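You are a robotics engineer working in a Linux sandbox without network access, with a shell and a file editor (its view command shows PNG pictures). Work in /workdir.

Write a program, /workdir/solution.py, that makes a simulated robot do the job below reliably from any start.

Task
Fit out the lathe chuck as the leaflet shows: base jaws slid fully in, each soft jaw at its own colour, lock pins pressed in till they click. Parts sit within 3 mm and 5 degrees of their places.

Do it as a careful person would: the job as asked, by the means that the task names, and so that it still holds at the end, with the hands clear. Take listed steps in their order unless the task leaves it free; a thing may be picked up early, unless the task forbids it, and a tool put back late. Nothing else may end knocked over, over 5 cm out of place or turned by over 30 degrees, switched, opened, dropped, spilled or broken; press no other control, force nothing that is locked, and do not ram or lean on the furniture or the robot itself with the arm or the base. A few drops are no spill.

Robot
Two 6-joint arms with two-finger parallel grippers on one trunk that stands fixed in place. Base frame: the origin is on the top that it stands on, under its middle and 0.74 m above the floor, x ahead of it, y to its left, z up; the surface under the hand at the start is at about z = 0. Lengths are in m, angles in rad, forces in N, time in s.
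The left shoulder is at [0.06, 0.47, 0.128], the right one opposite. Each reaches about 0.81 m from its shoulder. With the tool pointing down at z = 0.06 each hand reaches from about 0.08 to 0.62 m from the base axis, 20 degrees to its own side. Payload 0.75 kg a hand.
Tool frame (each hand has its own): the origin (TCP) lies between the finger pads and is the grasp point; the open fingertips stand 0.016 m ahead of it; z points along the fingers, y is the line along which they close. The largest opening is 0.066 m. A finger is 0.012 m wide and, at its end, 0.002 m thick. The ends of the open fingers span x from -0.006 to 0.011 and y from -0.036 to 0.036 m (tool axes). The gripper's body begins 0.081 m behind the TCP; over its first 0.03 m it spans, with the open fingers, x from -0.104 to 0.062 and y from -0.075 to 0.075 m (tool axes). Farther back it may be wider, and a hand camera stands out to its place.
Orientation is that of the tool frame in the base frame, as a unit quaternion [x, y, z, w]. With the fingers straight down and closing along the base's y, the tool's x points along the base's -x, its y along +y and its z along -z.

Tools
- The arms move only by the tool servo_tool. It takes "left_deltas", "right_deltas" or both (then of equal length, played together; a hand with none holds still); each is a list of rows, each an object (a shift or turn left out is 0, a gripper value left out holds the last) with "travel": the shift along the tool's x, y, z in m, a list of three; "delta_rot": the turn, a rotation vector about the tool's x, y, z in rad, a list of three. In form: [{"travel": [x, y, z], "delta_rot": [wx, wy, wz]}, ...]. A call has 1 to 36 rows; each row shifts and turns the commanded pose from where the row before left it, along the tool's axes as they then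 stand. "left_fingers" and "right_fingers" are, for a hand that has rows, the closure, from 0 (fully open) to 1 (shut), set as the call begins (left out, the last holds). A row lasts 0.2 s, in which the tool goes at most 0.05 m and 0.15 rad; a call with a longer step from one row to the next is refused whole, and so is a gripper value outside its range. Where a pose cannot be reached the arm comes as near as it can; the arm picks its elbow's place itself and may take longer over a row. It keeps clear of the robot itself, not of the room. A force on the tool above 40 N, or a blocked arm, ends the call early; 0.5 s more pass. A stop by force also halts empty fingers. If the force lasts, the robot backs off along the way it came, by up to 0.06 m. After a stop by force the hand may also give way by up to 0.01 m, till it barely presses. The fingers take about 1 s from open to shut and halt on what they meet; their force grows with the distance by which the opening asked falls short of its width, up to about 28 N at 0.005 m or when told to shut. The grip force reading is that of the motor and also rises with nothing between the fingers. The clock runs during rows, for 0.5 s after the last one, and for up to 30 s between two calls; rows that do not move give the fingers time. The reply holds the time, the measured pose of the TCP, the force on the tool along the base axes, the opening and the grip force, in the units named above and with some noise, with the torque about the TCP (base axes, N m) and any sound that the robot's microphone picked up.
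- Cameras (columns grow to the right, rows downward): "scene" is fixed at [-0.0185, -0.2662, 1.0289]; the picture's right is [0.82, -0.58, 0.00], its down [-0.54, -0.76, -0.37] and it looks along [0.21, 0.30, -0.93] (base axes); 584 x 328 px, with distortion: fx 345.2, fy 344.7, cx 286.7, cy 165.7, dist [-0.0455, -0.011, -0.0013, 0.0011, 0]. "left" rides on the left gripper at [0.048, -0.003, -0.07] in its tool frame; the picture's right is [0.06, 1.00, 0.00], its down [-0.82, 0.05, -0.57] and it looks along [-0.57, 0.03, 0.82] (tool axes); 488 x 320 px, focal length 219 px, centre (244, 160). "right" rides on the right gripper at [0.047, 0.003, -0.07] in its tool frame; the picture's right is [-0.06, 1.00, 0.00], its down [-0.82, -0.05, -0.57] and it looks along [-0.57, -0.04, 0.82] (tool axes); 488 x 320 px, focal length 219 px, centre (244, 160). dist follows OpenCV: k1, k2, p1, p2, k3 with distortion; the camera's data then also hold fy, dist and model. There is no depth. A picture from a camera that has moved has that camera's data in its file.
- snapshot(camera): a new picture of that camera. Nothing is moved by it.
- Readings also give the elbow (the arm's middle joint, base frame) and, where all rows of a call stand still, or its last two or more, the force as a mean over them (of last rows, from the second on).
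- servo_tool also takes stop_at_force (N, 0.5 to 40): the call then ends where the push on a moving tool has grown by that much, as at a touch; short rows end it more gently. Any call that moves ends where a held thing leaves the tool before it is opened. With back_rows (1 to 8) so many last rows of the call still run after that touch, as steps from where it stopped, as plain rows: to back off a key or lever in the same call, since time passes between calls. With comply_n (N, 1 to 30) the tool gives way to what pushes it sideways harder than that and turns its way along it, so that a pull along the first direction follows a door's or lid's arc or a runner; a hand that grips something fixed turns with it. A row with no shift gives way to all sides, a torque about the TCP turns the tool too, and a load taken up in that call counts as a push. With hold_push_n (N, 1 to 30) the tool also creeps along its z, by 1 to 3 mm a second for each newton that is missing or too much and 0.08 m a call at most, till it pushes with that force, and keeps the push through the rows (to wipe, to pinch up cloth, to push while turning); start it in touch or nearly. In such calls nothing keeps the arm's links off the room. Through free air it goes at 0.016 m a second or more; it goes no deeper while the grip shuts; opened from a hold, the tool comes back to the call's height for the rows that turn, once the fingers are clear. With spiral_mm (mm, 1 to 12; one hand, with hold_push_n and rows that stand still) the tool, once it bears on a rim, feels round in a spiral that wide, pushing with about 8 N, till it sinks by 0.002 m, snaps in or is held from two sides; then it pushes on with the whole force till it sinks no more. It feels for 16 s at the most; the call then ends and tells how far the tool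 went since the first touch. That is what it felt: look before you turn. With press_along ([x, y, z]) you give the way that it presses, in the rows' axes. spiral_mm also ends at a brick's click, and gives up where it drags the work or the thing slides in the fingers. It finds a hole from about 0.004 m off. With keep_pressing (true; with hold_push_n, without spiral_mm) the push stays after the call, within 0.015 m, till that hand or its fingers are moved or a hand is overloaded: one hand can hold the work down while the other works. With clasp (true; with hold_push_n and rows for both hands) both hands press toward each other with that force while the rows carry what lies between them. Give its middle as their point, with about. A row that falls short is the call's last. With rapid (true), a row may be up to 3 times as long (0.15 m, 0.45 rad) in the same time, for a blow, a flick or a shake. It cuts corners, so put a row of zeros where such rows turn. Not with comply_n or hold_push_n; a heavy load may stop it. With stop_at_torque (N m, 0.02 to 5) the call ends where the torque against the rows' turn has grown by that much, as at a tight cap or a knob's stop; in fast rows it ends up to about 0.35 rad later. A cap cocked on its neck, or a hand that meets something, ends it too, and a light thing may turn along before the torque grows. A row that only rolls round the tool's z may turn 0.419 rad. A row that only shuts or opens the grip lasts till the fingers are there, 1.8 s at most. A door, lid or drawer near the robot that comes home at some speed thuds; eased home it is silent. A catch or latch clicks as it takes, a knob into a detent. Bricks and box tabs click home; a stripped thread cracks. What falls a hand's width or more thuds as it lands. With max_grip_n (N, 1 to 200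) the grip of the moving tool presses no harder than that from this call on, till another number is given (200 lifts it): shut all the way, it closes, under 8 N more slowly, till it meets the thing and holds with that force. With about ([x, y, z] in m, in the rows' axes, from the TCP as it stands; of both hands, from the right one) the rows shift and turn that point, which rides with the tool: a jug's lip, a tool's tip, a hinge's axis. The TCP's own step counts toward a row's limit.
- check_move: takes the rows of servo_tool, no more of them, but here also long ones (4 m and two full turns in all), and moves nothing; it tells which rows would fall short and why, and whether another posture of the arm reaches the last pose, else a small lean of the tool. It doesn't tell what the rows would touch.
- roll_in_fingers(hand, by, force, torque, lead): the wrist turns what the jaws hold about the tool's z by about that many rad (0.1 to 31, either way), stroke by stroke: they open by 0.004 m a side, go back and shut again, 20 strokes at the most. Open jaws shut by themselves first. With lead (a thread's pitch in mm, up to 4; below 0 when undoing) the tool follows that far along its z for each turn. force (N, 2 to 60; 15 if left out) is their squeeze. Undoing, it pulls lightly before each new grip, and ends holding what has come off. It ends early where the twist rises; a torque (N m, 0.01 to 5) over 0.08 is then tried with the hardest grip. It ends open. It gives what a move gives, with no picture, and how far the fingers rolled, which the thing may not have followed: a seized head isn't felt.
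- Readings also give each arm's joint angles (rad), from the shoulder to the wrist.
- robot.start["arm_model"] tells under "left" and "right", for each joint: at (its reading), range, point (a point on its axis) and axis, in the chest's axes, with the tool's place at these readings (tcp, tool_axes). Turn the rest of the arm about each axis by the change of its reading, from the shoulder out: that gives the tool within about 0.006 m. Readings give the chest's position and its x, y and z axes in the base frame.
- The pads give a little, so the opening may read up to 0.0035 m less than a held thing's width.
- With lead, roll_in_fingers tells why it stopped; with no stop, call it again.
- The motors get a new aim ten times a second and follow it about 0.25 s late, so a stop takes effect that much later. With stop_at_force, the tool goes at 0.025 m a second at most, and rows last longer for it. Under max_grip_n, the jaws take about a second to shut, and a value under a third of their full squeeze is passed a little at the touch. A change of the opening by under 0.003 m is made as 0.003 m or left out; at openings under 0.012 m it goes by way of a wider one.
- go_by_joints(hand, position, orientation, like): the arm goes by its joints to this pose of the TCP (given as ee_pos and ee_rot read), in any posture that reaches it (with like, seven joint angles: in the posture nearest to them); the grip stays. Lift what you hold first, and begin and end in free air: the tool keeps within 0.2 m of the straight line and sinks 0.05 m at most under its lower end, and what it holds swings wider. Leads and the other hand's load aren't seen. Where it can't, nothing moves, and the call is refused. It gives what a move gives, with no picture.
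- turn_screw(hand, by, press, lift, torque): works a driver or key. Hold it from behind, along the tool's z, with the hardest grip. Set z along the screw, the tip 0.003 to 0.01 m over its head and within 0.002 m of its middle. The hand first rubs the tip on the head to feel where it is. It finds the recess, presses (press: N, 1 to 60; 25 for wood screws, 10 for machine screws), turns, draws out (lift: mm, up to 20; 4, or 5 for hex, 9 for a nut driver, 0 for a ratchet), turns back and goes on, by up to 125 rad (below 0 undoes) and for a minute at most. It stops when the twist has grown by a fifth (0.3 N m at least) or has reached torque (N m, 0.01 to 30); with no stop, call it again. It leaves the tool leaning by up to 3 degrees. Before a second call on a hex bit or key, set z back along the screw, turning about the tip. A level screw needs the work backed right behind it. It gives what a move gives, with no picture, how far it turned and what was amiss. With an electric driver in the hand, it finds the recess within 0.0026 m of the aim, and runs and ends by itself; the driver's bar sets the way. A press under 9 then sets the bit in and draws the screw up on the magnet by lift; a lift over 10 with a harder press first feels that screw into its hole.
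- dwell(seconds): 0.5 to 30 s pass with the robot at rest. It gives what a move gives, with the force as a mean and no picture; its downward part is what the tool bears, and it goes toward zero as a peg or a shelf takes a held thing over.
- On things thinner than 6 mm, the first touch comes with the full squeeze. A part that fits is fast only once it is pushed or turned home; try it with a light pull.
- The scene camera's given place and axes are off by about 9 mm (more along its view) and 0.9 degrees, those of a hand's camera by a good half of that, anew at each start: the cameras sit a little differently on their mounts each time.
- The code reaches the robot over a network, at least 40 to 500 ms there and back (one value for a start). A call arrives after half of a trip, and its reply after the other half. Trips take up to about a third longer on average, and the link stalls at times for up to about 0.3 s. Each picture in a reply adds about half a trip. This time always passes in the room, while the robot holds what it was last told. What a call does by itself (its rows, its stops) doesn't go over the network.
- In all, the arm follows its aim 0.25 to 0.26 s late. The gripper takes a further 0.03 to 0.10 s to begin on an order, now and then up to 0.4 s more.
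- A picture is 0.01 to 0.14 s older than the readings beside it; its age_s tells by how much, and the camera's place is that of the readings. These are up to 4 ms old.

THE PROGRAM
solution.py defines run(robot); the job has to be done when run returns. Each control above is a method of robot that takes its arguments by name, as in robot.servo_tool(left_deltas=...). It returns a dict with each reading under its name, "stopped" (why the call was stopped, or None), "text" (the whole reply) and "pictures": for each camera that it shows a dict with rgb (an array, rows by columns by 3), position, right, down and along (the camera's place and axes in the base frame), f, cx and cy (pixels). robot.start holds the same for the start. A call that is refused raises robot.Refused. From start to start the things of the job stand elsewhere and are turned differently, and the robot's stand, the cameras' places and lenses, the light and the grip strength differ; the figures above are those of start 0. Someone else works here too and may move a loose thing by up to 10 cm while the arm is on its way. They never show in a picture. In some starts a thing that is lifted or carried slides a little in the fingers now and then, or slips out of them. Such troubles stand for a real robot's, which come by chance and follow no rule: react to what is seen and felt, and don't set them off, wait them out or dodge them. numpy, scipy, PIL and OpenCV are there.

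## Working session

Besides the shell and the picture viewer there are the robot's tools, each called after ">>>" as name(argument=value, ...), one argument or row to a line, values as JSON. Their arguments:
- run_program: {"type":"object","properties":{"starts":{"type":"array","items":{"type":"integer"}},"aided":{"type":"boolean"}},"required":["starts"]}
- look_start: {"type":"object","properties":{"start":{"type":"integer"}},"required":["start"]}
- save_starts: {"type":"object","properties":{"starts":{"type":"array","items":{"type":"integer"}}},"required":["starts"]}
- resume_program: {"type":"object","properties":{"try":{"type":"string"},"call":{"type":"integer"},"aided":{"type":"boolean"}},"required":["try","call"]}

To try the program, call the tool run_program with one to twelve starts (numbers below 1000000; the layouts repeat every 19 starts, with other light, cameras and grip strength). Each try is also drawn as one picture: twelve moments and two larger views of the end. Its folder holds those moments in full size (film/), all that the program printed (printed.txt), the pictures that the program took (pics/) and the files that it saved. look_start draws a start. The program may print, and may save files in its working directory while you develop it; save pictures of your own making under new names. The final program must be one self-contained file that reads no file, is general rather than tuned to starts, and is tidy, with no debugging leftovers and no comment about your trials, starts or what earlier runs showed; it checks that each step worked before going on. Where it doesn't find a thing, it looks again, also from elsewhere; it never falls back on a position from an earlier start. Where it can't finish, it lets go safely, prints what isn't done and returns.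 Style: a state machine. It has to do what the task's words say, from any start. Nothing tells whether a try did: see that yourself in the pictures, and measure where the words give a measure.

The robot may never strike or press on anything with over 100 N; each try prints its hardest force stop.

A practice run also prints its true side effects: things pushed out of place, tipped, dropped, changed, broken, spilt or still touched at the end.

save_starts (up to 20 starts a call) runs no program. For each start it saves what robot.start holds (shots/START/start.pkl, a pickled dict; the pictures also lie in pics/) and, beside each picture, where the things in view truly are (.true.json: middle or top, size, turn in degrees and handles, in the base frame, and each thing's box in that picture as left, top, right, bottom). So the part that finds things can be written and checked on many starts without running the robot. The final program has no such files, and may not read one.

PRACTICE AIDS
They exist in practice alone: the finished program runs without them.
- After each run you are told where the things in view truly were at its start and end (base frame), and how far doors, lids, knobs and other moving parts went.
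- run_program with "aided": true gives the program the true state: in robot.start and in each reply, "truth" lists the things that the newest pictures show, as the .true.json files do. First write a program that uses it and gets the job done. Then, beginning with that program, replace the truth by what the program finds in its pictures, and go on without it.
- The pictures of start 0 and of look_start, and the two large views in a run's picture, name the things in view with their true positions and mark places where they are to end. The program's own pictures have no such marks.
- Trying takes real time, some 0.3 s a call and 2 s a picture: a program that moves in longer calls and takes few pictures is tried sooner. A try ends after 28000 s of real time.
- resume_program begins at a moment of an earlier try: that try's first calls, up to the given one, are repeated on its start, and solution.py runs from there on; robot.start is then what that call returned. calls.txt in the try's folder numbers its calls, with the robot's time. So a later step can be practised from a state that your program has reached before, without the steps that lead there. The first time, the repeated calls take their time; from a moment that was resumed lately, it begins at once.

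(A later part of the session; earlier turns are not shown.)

View /workdir/view/a.png

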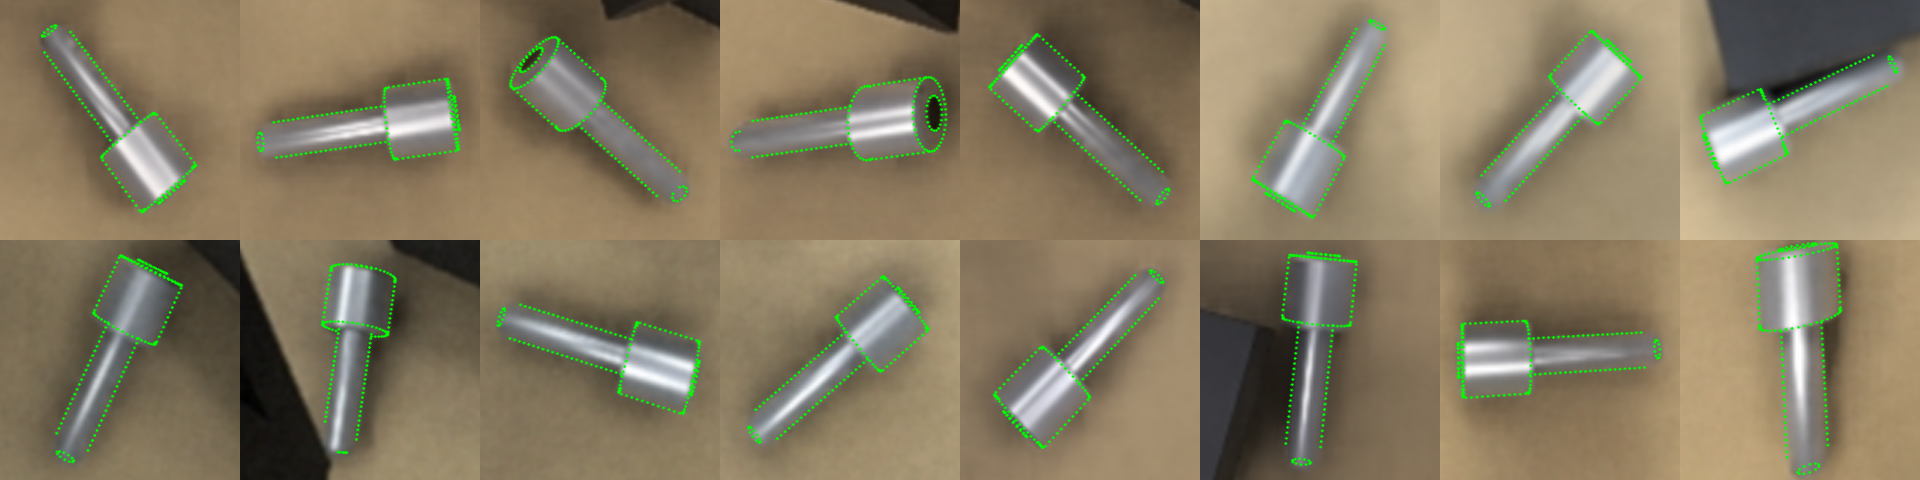

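```bash
cd /workdir && ls -la . src dev && wc -l src/*.py && cat src/a_head.py src/b_shape.py
```

```text
.:
total 84
drwxr-xr-x  9 agent agent  4096 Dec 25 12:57 .
drwxr-xr-x 22 root  root   4096 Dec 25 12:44 ..
drwxr-xr-x  2 agent agent  4096 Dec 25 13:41 dev
drwxr-xr-x  2 agent agent  4096 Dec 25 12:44 pics
drwxr-xr-x 19 agent agent  4096 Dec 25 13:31 runs
drwxr-xr-x 21 agent agent  4096 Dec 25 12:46 shots
-rw-r--r--  1 agent agent 44838 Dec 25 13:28 solution.py
drwxr-xr-x  2 agent agent  4096 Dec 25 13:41 src
drwxr-xr-x  3 agent agent  4096 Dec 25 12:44 start0
drwxr-xr-x  2 agent agent  4096 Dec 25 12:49 view

dev:
total 428
drwxr-xr-x 2 agent agent   4096 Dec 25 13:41 .
drwxr-xr-x 9 agent agent   4096 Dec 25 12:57 ..
-rw-r--r-- 1 agent agent   4093 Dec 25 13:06 base0.py
-rw-r--r-- 1 agent agent   1476 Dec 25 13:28 c1.py
-rw-r--r-- 1 agent agent    713 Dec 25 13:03 cal0.pkl
-rw-r--r-- 1 agent agent    734 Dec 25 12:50 cam.py
-rw-r--r-- 1 agent agent   1762 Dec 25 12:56 chuck0.pkl
-rw-r--r-- 1 agent agent   2924 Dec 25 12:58 chuck1.pkl
-rw-r--r-- 1 agent agent    712 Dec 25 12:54 crop.py
-rw-r--r-- 1 agent agent    739 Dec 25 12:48 e1.py
-rw-r--r-- 1 agent agent   2176 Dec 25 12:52 e2.py
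-rw-r--r-- 1 agent agent    979 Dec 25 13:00 e3.py
-rw-r--r-- 1 agent agent    981 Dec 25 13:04 e4.py
-rw-r--r-- 1 agent agent   1055 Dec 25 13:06 e5.py
-rw-r--r-- 1 agent agent  10044 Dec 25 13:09 geo.py
-rw-r--r-- 1 agent agent    599 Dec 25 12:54 lmont.py
-rw-r--r-- 1 agent agent    749 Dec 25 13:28 log.py
-rw-r--r-- 1 agent agent   1682 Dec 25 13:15 m1.py
-rw-r--r-- 1 agent agent   2591 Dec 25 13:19 m2.py
-rw-r--r-- 1 agent agent    772 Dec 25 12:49 mont.py
-rw-r--r-- 1 agent agent    350 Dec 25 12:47 mont2.py
-rw-r--r-- 1 agent agent    457 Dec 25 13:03 mount0.pkl
-rw-r--r-- 1 agent agent   2430 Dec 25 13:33 off.py
-rw-r--r-- 1 agent agent   1677 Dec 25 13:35 p1.py
-rw-r--r-- 1 agent agent   1525 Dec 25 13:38 p2.py
-rw-r--r-- 1 agent agent   4464 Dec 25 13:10 parts1.pkl
-rw-r--r-- 1 agent agent 312549 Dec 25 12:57 ref.pkl
-rw-r--r-- 1 agent agent   1183 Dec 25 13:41 t.py

src:
total 80
drwxr-xr-x 2 agent agent  4096 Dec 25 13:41 .
drwxr-xr-x 9 agent agent  4096 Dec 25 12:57 ..
-rw-r--r-- 1 agent agent  1816 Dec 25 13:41 a_head.py
-rw-r--r-- 1 agent agent 10251 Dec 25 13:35 b_shape.py
-rw-r--r-- 1 agent agent  7736 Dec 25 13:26 c_arm.py
-rw-r--r-- 1 agent agent 12831 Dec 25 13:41 d_view.py
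-rw-r--r-- 1 agent agent  4247 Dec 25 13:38 e_cell.py
-rw-r--r-- 1 agent agent 14449 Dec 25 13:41 f_find.py
-rw-r--r-- 1 agent agent  6279 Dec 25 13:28 j_job.py
   81 src/a_head.py
  243 src/b_shape.py
  169 src/c_arm.py
  239 src/d_view.py
   97 src/e_cell.py
  262 src/f_find.py
  127 src/j_job.py
 1218 total
"""Fits out the lathe chuck: work stop, base jaws, soft jaws and lock pins, in the leaflet's order."""
import collections
import copy
import functools
import itertools

import cv2
import numpy as np
from scipy.optimize import least_squares
from scipy.spatial.transform import Rotation

MM = 0.001
DEG = np.pi / 180


# ---------------------------------------------------------------- poses

def turn(vector):
    return cv2.Rodrigues(np.asarray(vector, float))[0]


def turn_vector(matrix):
    sine = np.array([matrix[2, 1] - matrix[1, 2], matrix[0, 2] - matrix[2, 0], matrix[1, 0] - matrix[0, 1]]) / 2
    cosine = (np.trace(matrix) - 1) / 2
    if cosine < -0.9:
        return Rotation.from_matrix(matrix).as_rotvec()
    return unit(sine) * np.arctan2(norm(sine), cosine)


def rot_x(angle):
    return turn([angle, 0, 0])


def rot_y(angle):
    return turn([0, angle, 0])


def rot_z(angle):
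    return turn([0, 0, angle])


def pose(position=(0, 0, 0), rotation=None):
    matrix = np.eye(4)
    matrix[:3, 3] = position
    if rotation is not None:
        matrix[:3, :3] = rotation
    return matrix


def inv(matrix):
    return pose(-matrix[:3, :3].T @ matrix[:3, 3], matrix[:3, :3].T)


def carry(matrix, points):
    return np.asarray(points, float) @ matrix[:3, :3].T + matrix[:3, 3]


def step_pose(step):
    """The pose that a shift and a rotation vector, six numbers, stand for."""
    return pose(step[:3], turn(step[3:]))


def pose_step(matrix):
    return np.r_[matrix[:3, 3], turn_vector(matrix[:3, :3])]


def heading(matrix):
    return np.arctan2(matrix[1, 0], matrix[0, 0])


def wrap(angle):
    return (angle + np.pi) % (2 * np.pi) - np.pi


def norm(vector):
    return float(np.linalg.norm(vector))


def unit(vector):
    return np.asarray(vector, float) / max(norm(vector), 1e-12)



# ---------------------------------------------------------------- shapes

class Shape:
    """Sample points on a thing's edges, and the convex solids that it is made of. Built in mm, kept in m."""

    def __init__(self, spacing=1.5):
        self.spacing = spacing
        self.points, self.tangents = np.zeros((0, 3)), np.zeros((0, 3))
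        self.planes, self.offsets, self.firsts = np.zeros((0, 3)), np.zeros(0), []
        self.rods, self.corners = [], []

    def add(self, points, tangents):
        self.points = np.vstack([self.points, points * MM])
        self.tangents = np.vstack([self.tangents, tangents])

    def shares(self, length, least=1):
        count = max(least, round(length / self.spacing))
        return (np.arange(count) + 0.5) / count

    def line(self, start, end):
        span = np.subtract(end, start)
        shares = self.shares(norm(span))
        self.add(start + shares[:, None] * span, np.tile(unit(span), (len(shares), 1)))

    def chain(self, outline, z):
        for start, end in zip(outline, outline[1:]):
            self.line([*start, z], [*end, z])

    def arc(self, x, y, z, radius, start=0.0, end=2 * np.pi):
        angle = start + self.shares(radius * (end - start), 8) * (end - start)
        cos, sin, zero = np.cos(angle), np.sin(angle), np.zeros(len(angle))
        self.add(np.c_[x + radius * cos, y + radius * sin, z + zero], np.c_[-sin, cos, zero])

    def solid(self, outline, low, high):
        """A convex upright prism; its outline runs counter-clockwise."""
        outline = np.array(outline, float) * MM
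        side = np.roll(outline, -1, 0) - outline
        normals = np.c_[side[:, 1], -side[:, 0]] / np.linalg.norm(side, axis=1)[:, None]
        self.firsts.append(len(self.planes))
        self.planes = np.vstack([self.planes, np.c_[normals, np.zeros(len(outline))], [0, 0, 1], [0, 0, -1]])
        self.offsets = np.r_[self.offsets, (normals * outline).sum(1), high * MM, -low * MM]
        self.corners.append(np.array([[*corner, z * MM] for corner in outline for z in (low, high)]))

    def block(self, outline, low, high):
        self.solid(outline, low, high)
        for z in (low, high):
            self.chain(outline + outline[:1], z)
        for corner in outline:
            self.line([*corner, low], [*corner, high])

    def rod(self, x, y, radius, low, high):
        """An upright cylinder, whose outline depends on where it is seen from."""
        angle = np.arange(20) * np.pi / 10
        self.solid(np.c_[x + radius * np.cos(angle), y + radius * np.sin(angle)], low, high)
        self.rods.append((np.array([x, y]) * MM, radius * MM, (low + self.shares(high - low) * (high - low)) * MM))

    def edges(self, eye):
        """The edge points that an eye at this place sees, and their directions."""
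        points, tangents = [self.points], [self.tangents]
        for centre, radius, heights in self.rods:
            away = eye[:2] - centre
            if norm(away) <= radius:
                continue
            for angle in np.arctan2(away[1], away[0]) + np.array([1, -1]) * np.arccos(radius / norm(away)):
                place = centre + radius * np.array([np.cos(angle), np.sin(angle)])
                points.append(np.c_[np.tile(place, (len(heights), 1)), heights])
                tangents.append(np.tile([0.0, 0.0, 1.0], (len(heights), 1)))
        points, tangents = np.vstack(points), np.vstack(tangents)
        seen = ~self.hides(eye, points, -0.25 * MM)
        return points[seen], tangents[seen]

    def hides(self, eye, points, grow):
        """Which of the points lie in or behind a solid."""
        if not self.firsts or not len(points):
            return np.zeros(len(points), bool)
        rate = (eye - points) @ self.planes.T
        share = (self.offsets + grow - points @ self.planes.T) / np.where(np.abs(rate) < 1e-12, 1e-12, rate)
        inward = rate <= -1e-12
        enter = np.maximum.reduceat(np.where(inward, share, 0.0), self.firsts, axis=1)
        leave = np.minimum.reduceat(np.where(inward, 1.0, share), self.firsts, axis=1)
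        return (np.maximum(enter, 0.0) < np.minimum(leave, 1.0)).any(1)

    def gaps(self, points):
        """How far each point is from the nearest solid, at least."""
        return np.maximum.reduceat(points @ self.planes.T - self.offsets, self.firsts, axis=1).min(1)


def turned(outline, angle):
    return [tuple(rot_z(angle)[:2, :2] @ corner) for corner in outline]


def mirrored(half):
    """A counter-clockwise outline from its corners on the +y side, listed from -x to +x."""
    return [(x, -y) for x, y in half] + half[::-1]


# A jaw's frame has x toward its outer end and z up from its foot; the chuck's lies in the middle of its face.
SLOT_ANGLES = (0.0, 120 * DEG, -120 * DEG)
DOT = (62.0, 27.0)
SLOT_DEPTH = 15.9


def chuck_shape():
    shape = Shape(2.5)
    mouth = np.arcsin(16 / 85)
    for angle in SLOT_ANGLES:
        shape.chain(turned([(82, 16), (71.3, 16), (66, 10.86), (24.2, 10.86), (24.2, -10.86), (66, -10.86),
                            (71.3, -16), (82, -16)], angle), 0)
        for side in (1, -1):
            lip = [(24.2, side * 10.86), (66, side * 10.86), (71.3, side * 16), (24.2, side * 16)]
            shape.solid(turned(lip[::side], angle), -8.07, 0)
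            shape.chain(turned(lip[:3], angle), -8.07)
            shape.chain(turned([(83.5, side * 16), (24.2, side * 16)], angle), -SLOT_DEPTH)
            shape.arc(*turned([(DOT[0], side * DOT[1])], angle)[0], 0, 6.1)
        shape.arc(*turned([(58, 0)], angle + 60 * DEG)[0], 0, 7.55)
        start, end = angle + mouth, angle + 120 * DEG - mouth
        shape.arc(0, 0, 0, 83.55, start, end)
        shape.arc(0, 0, -1.65, 85, start, end)
        shape.arc(0, 0, -SLOT_DEPTH, 85, angle - mouth, start)
        rim = [(83.55 * np.cos(step), 83.55 * np.sin(step)) for step in np.linspace(start, end, 10)]
        shape.solid(rim + turned([(24.2, -16)], angle + 120 * DEG) + turned([(24.2, 16)], angle), -SLOT_DEPTH, 0)
    hub = [corner for angle in SLOT_ANGLES for corner in turned([(24.2, -16), (24.2, 16)], angle)]
    shape.solid(hub, -SLOT_DEPTH, 0)
    shape.arc(0, 0, 0, 20.8)
    shape.rod(0, 0, 85, -58.3, -SLOT_DEPTH)
    shape.rod(0, 0, 99.7, -70, -58.3)
    return shape


def stop_shape():
    shape = Shape()
    shape.rod(0, 0, 19.5, 1.4, 15.6)
    shape.rod(0, 0, 9.73, 15.6, 43.6)
    for z, radius in ((1.4, 19.5), (15.6, 19.5), (43.6, 9.73)):
        shape.arc(0, 0, z, radius)
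    return shape


def base_jaw_shape():
    shape = Shape()
    shape.block(mirrored([(-30, 12.2), (-26.7, 15.5), (30, 15.5)]), 0, 7)
    shape.block(mirrored([(-30, 7.7), (-27.2, 10.53), (30, 10.53)]), 7, 29.8)
    shape.arc(-1.7, 0, 29.8, 4.36)
    shape.rod(19.1, 0, 4, 29.8, 38.6)
    shape.arc(19.1, 0, 38.6, 4)
    return shape


def soft_jaw_shape():
    shape = Shape()
    nose = mirrored([(-32, 5), (-28.4, 10.2), (-25, 15), (32, 15)])
    shape.block(mirrored([(-16, 15), (32, 15)]), 15.5, 23.8)
    shape.solid(nose, 0, 15.5)
    shape.chain([(-16, 15)] + nose[5:] + nose[:3] + [(-16, -15)], 15.5)
    shape.chain(nose[5:] + nose[:3], 3.8)
    for side in (15, -15):
        shape.line([-25, side, 0], [32, side, 0])
        for x in (-25, 32):
            shape.line([x, side, 0], [x, side, 15.5])
    shape.line([32, -11, 3.8], [32, 11, 3.8])
    for x in (-0.77, 20.5):
        shape.arc(x, 0, 23.8, 4.6)
    return shape


def pin_shape():
    """The pin's frame lies under its head, z toward the head."""
    shape = Shape(1.2)
    shape.rod(0, 0, 8, 0, 14.6)
    shape.rod(0, 0, 3.98, -28.3, 0)
    for z, radius in ((0, 8), (14.6, 8), (15.55, 3.8), (-31.3, 2.1)):
        shape.arc(0, 0, z, radius)
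    return shape


def stand_shape():
    shape = Shape(2.5)
    shape.block(mirrored([(-21.85, 68), (21.85, 68)]), 0, 38.7)
    for y in (-46, 0, 46):
        shape.arc(0, y, 38.7, 4.5)
    return shape


def leaflet_shape():
    """A tent card; its frame has x away from the robot, y downward and z along the ridge."""
    shape = Shape(8)
    shape.block([(-96.5, 0), (0, -265), (96.5, 0)], -210, 210)
    return shape


def post_shape(*stages):
    shape = Shape(10)
    for radius, low, high in stages:
        shape.rod(0, 0, radius, low, high)
    return shape


# ---------------------------------------------------------------- the gripper, in its own frame

FINGER_TIP = np.array([[8.8, 0, 16.0], [-1.7, 0, 16.0]])
FINGER_STAGES = ((16.0, -1.7, 8.8, 0.0, 2.5), (-12.0, -11.2, 14.4, 2.7, 13.1), (-55.0, -31.0, 26.0, 5.0, 24.0))
GRIPPER_BOXES = (((-37, -75, -100), (20, 75, -62)), ((20, -12, -97), (62, 12, -71)),
                 ((-104, -24, -132), (-60, 24, -86)), ((-37, -42, -215), (25, 42, -100)))


def finger_points(opening, side, spacing):
    """Points on the outside of one finger."""
    stages = np.array(FINGER_STAGES)[::-1]
    points = []
    for z in np.r_[np.arange(16.0, -12, -spacing), np.linspace(-12, -55, 5)]:
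        low, high, inner, outer = (np.interp(z, stages[:, 0], stages[:, column]) for column in range(1, 5))
        points += [(x, side * y, z) for x in (low, (low + high) / 2, high) for y in (inner, outer)]
    return np.array(points) * MM + [0, side * opening / 2, 0]


def finger_outline(opening):
    """The fingers' edges that the hand's camera sees against what lies behind them."""
    shape = Shape()
    for side in (1, -1):
        near, far, far_up, near_up = np.vstack([FINGER_TIP, [-11.2, 2.7, -12.0], [14.4, 13.1, -12.0]]) \
            * [1, side, 1] + [0, side * opening / MM / 2, 0]
        shape.line(near, far)
        shape.line(far, far_up)
        shape.line(near, near_up)
    return shape


def body_points():
    points = [(x, y, z) for x, z in ((-88, -81), (-111, -112)) for y in (-24, 0, 24)]
    for low, high in GRIPPER_BOXES:
        axes = [np.linspace(start, end, 2 + (end - start) // 28) for start, end in zip(low, high)]
        points += [point for point in itertools.product(*axes) if np.any(np.equal(point, low) | np.equal(point, high))]
    return np.array(points) * MM


GRIPPER_BODY = body_points()


@functools.lru_cache(maxsize=None)
def gripper_points(opening_mm):
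    return np.vstack([finger_points(opening_mm * MM, side, 4.0) for side in (1, -1)] + [GRIPPER_BODY])
```

```bash
cd /workdir && cat src/c_arm.py src/e_cell.py
```

```text
# ---------------------------------------------------------------- the arms

SHOULDER = {"left": np.array([0.06, 0.47, 0.128]), "right": np.array([0.06, -0.47, 0.128])}
UPPER_ARM = np.array([0.0595, 0.0, 0.3])
FOREARM = 0.3
TOOL_LENGTH = 0.2
JOINT_AXES = (2, 1, 1, 2, 1, 2)
JOINT_LOW = np.array([-2.97, -1.70, 0.30, -2.97, -1.75, -2.97])
JOINT_HIGH = np.array([2.97, 1.15, 3.00, 2.97, 2.13, 2.97])
FULL_OPENING = 0.066
DOWN = np.diag([-1.0, 1.0, -1.0])


def links(hand, joints):
    """The frame of each joint, from the shoulder out, and last that of the tool."""
    frame, frames = pose(SHOULDER[hand]), []
    shifts = (0, 0, UPPER_ARM, 0, (0, 0, FOREARM), 0)
    for axis, shift, angle in zip(JOINT_AXES, shifts, joints):
        frame = frame @ pose(shift, turn(np.eye(3)[axis] * angle))
        frames.append(frame)
    return frames + [frame @ pose((0, 0, TOOL_LENGTH))]


def forward(hand, joints):
    return links(hand, joints)[-1]


def jacobian(hand, joints):
    *frames, tool = links(hand, joints)
    axes = np.array([frame[:3, axis] for frame, axis in zip(frames, JOINT_AXES)])
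    levers = tool[:3, 3] - np.array([frame[:3, 3] for frame in frames])
    return np.c_[np.cross(axes, levers), axes].T


def inverse(hand, tool):
    """The joint angles, elbow up, that bring the tool to this pose; None where it is out of reach."""
    wrist = tool[:3, 3] - TOOL_LENGTH * tool[:3, 2] - SHOULDER[hand]
    upper, skew = norm(UPPER_ARM), np.arctan2(UPPER_ARM[0], UPPER_ARM[2])
    cosine = (wrist @ wrist - upper ** 2 - FOREARM ** 2) / (2 * upper * FOREARM)
    if abs(cosine) >= 1:
        return None
    bend = np.arccos(cosine)
    lean = np.arctan2(norm(wrist[:2]), wrist[2]) - np.arctan2(FOREARM * np.sin(bend), upper + FOREARM * cosine)
    waist = np.arctan2(wrist[1], wrist[0])
    rest = (rot_z(waist) @ rot_y(lean + bend)).T @ tool[:3, :3]
    return np.array([waist, lean - skew, bend + skew, np.arctan2(rest[1, 2], rest[0, 2]),
                     np.arccos(np.clip(rest[2, 2], -1, 1)), np.arctan2(rest[2, 1], -rest[2, 0])])


def facing(yaw, pitch=0.0):
    """Fingers down, the camera looking toward yaw; a pitch swings the fingertips that way."""
    return rot_z(yaw) @ rot_y(-pitch) @ DOWN


def allowed(joints):
    """Inside the joints' ranges, and away from the stretched wrist."""
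    return joints is not None and np.all((joints > JOINT_LOW) & (joints < JOINT_HIGH)) and joints[4] > 0.3


def shifted(frame, shift):
    return pose(shift) @ frame


def camera_pose(picture):
    left, _, right = np.linalg.svd(np.array([picture["right"], picture["down"], picture["along"]]).T)
    return pose(picture["position"], left @ right)


class Arm:
    """One arm. Its joints lag within a band of slack around their aim, which every move allows for."""

    def __init__(self, robot, hand):
        self.robot, self.hand = robot, hand
        self.side = 1 if hand == "left" else -1
        self.offsets = np.zeros(6)
        self.read(robot.start)
        self.mount = inv(self.tool) @ camera_pose(robot.start["pictures"][hand])
        self.aim = self.reading.copy()
        self.sag, self.doubt = np.zeros(6), (0.3 * DEG) ** 2
        self.load = self.hold = None

    @property
    def joints(self):
        return self.reading + self.offsets

    @property
    def tool(self):
        return forward(self.hand, self.joints)

    def read(self, reply):
        """Takes the joint angles from a reply, sharpened by the tool's pose, which has more digits."""
        signs = np.array([-self.side, 1, 1, -self.side, 1, -self.side])
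        joints = np.array(reply[self.hand + "_joint angles"])[[0, 1, 3, 4, 5, 6]] * signs
        tool = forward(self.hand, joints)
        rotation = Rotation.from_quat(reply[self.hand + "_ee_rot"]).as_matrix()
        miss = np.r_[reply[self.hand + "_ee_pos"] - tool[:3, 3], turn_vector(rotation @ tool[:3, :3].T)]
        weights = 1 / np.repeat([0.12 * MM, 0.001], 3)
        system = np.vstack([jacobian(self.hand, joints) * weights[:, None], np.eye(6) / 0.0005])
        self.reading = joints + np.linalg.lstsq(system, np.r_[miss * weights, np.zeros(6)], rcond=None)[0]
        self.opening = reply[self.hand + "_gripper_width"]
        self.reply = reply

    def rows(self, aims):
        """Rows of servo_tool that lead the command through these joint angles."""
        rows = []
        for aim in aims:
            whole = pose_step(inv(forward(self.hand, self.aim)) @ forward(self.hand, aim))
            count = 1 + int(max(norm(whole[:3]) / 0.045, norm(whole[3:]) / 0.135))
            poses = [forward(self.hand, between) for between in np.linspace(self.aim, aim, count + 1)]
            for before, after in zip(poses, poses[1:]):
                step = pose_step(inv(before) @ after)
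                rows.append({"travel": step[:3].tolist(), "delta_rot": step[3:].tolist()})
            self.aim = np.array(aim)
        return rows

    def send(self, aims, opening=None, **options):
        """Plays the aims, and tells whether all of them were played."""
        rows = self.rows(aims)
        if opening is not None:
            options[self.hand + "_fingers"] = float(np.clip(1 - opening / FULL_OPENING, 0, 1))
        for first in range(0, len(rows), 36):
            self.read(self.robot.servo_tool(**{self.hand + "_deltas": rows[first:first + 36]}, **options))
            if self.reply["stopped"]:
                self.aim, self.doubt = self.reading.copy(), (0.5 * DEG) ** 2
                return False
        return True

    def slack(self, joints):
        radius = norm((links(self.hand, joints)[4][:3, 3] - SHOULDER[self.hand])[:2])
        return np.array([0.11, max(1.62 * radius, 0.35), 0.45, 0.16, 0.13, 0.16]) * DEG

    def follow(self, path, opening=None, free=True, **options):
        """Goes along a path of joint angles. In free air, what is left over at its end tells how the joints sag."""
        path = np.vstack([self.joints, path])
        index = np.arange(1, len(path))
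        trend = path[np.minimum(index + 1, len(path) - 1)] - path[np.maximum(index - 2, 0)]
        leads = np.clip(trend / (0.08 * DEG), -1, 1) * [self.slack(joints) for joints in path[1:]]
        aims = path[1:] - self.offsets - self.sag
        done = self.send([*(aims + leads), aims[-1] + leads[-1], aims[-1]], opening, **options)
        self.doubt += (0.04 * DEG) ** 2 + (0.008 * min(np.abs(path[-1] - path[0]).max(), 1.0)) ** 2
        if done and free:
            gain = self.doubt / (self.doubt + (0.15 * DEG) ** 2)
            self.sag = self.sag + gain * np.clip(self.joints - path[-1], -2 * DEG, 2 * DEG)
            self.doubt *= 1 - gain
        return done

    def line_path(self, start, goal, step):
        shift, twist = goal[:3, 3] - start[:3, 3], turn_vector(start[:3, :3].T @ goal[:3, :3])
        count = 1 + int(max(norm(shift), 0.15 * norm(twist)) / step)
        path = [inverse(self.hand, pose(start[:3, 3] + share * shift, start[:3, :3] @ turn(share * twist)))
                for share in np.arange(1, count + 1) / count]
        return [joints for joints in path if joints is not None] or [self.joints]

    def line(self, goal, step=12 * MM, **options):
        """Takes the tool straight to a pose, by so much a row."""
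        return self.follow(self.line_path(self.tool, goal, step), **options)

    def settle(self, goal, within, tries=4):
        """Corrects until the tool is that near to the pose."""
        for _ in range(tries):
            miss = pose_step(inv(goal) @ self.tool)
            if norm(miss[:3]) < within and norm(miss[3:]) < 10 * within:
                return
            self.line(goal)

    def set_opening(self, opening, **options):
        self.send([self.aim] * 5, opening, **options)


# ---------------------------------------------------------------- the work cell

class Setback(Exception):
    """A step did not come out as planned; the message says how."""


class Thing:
    """Something with a shape, at a pose."""

    def __init__(self, name, shape, frame=None):
        self.name, self.shape, self.pose = name, shape, frame
        self.corners = np.vstack(shape.corners)
        self.low, self.high = self.corners.min(0), self.corners.max(0)

    @property
    def middle(self):
        return carry(self.pose, (self.low + self.high) / 2)

    def gaps(self, points):
        """How far the points are from it, at least."""
        local = carry(inv(self.pose), points)
        gaps = np.maximum(self.low - local, local - self.high).max(1)
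        near = gaps < 60 * MM
        if near.any():
            gaps[near] = self.shape.gaps(local[near])
        return gaps


def fixtures():
    """The robot's mast and arm bases, and the far part of the bench, where other things stand."""
    far = Shape(100)
    far.solid(mirrored([(530, 900), (1200, 900)]), 0, 220)
    things = [Thing("mast foot", post_shape((53, 0, 46), (42, 46, 104)), pose()),
              Thing("mast", post_shape((14, 0, 600)), pose((-0.005, 0, 0.1), rot_y(-17 * DEG))),
              Thing("far bench", far, pose())]
    return things + [Thing(hand + " base", post_shape((106, 0, 12), (68, 12, 150)), pose(shoulder * [1, 1, 0]))
                     for hand, shoulder in SHOULDER.items()]


def clearance(hand, joints, opening, things, load=None):
    """The least gap between the things or the bench and the gripper, the forearm or the corners of a load."""
    frames = links(hand, joints)
    gripper = gripper_points(round(opening / MM))
    points = [np.linspace(frames[2][:3, 3], frames[4][:3, 3], 7), carry(frames[-1], gripper)]
    radii = [np.full(7, 35 * MM), np.where(gripper[:, 2] < -60 * MM, 5 * MM, 0)]
    if load is not None:
        points.append(carry(frames[-1], load))
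        radii.append(np.zeros(len(load)))
    points, radii = np.vstack(points), np.concatenate(radii)
    return min((gaps - radii).min() for gaps in [points[:, 2]] + [thing.gaps(points) for thing in things])


def joint_path(hand, stops):
    """Rows of joint angles through the stops, at a travelling pace."""
    path = []
    for start, end in zip(stops, stops[1:]):
        reach = norm(forward(hand, end)[:3, 3] - forward(hand, start)[:3, 3])
        count = 1 + int(max(np.abs(end - start).max() / 0.11, reach / 0.03))
        path += list(np.linspace(start, end, count + 1)[1:])
    return path


def raised(hand, joints, height):
    """Joint angles with the tool at least that high; drawn toward the shoulder where the reach needs it."""
    tool = forward(hand, joints)
    inward = unit((SHOULDER[hand] - tool[:3, 3]) * [1, 1, 0])
    for pull in np.arange(0, 0.13, 0.02):
        higher = inverse(hand, shifted(tool, pull * inward + [0, 0, max(0.0, height - tool[2, 3])]))
        if allowed(higher):
            return higher
    return joints


def find_path(hand, start, goal, opening, things, load=None):
    """A clear way between two postures: straight, else over the things, else by way of the open side of the bench."""
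    def room(joints):
        return clearance(hand, joints, opening, things, load)

    needed = min(20 * MM, room(start) - 1.5 * MM, room(goal) - 1.5 * MM)
    side = np.sign(SHOULDER[hand][1])
    detours = [inverse(hand, pose((x, side * y, 0.24), facing(-side * 45 * DEG)))
               for x, y in ((0.25, 0.2), (0.3, 0.35), (0.2, 0.1))]
    for detour in [[]] + [[joints] for joints in detours]:
        for height in (0.0, 0.1, 0.14, 0.18, 0.23, 0.3):
            stops = [start, raised(hand, start, height), *detour, raised(hand, goal, height), goal]
            path = joint_path(hand, stops)
            if all(room(joints) >= needed for joints in path):
                return path
    return None


def looking(arm, point, distance, rotation, ahead=18 * DEG):
    """The tool's pose that has a point in the open part of the picture, that far from the camera."""
    sight = arm.mount[:3, 3] + distance * np.array([-np.sin(ahead), 0, np.cos(ahead)])
    return pose(point - rotation @ sight, rotation)
```

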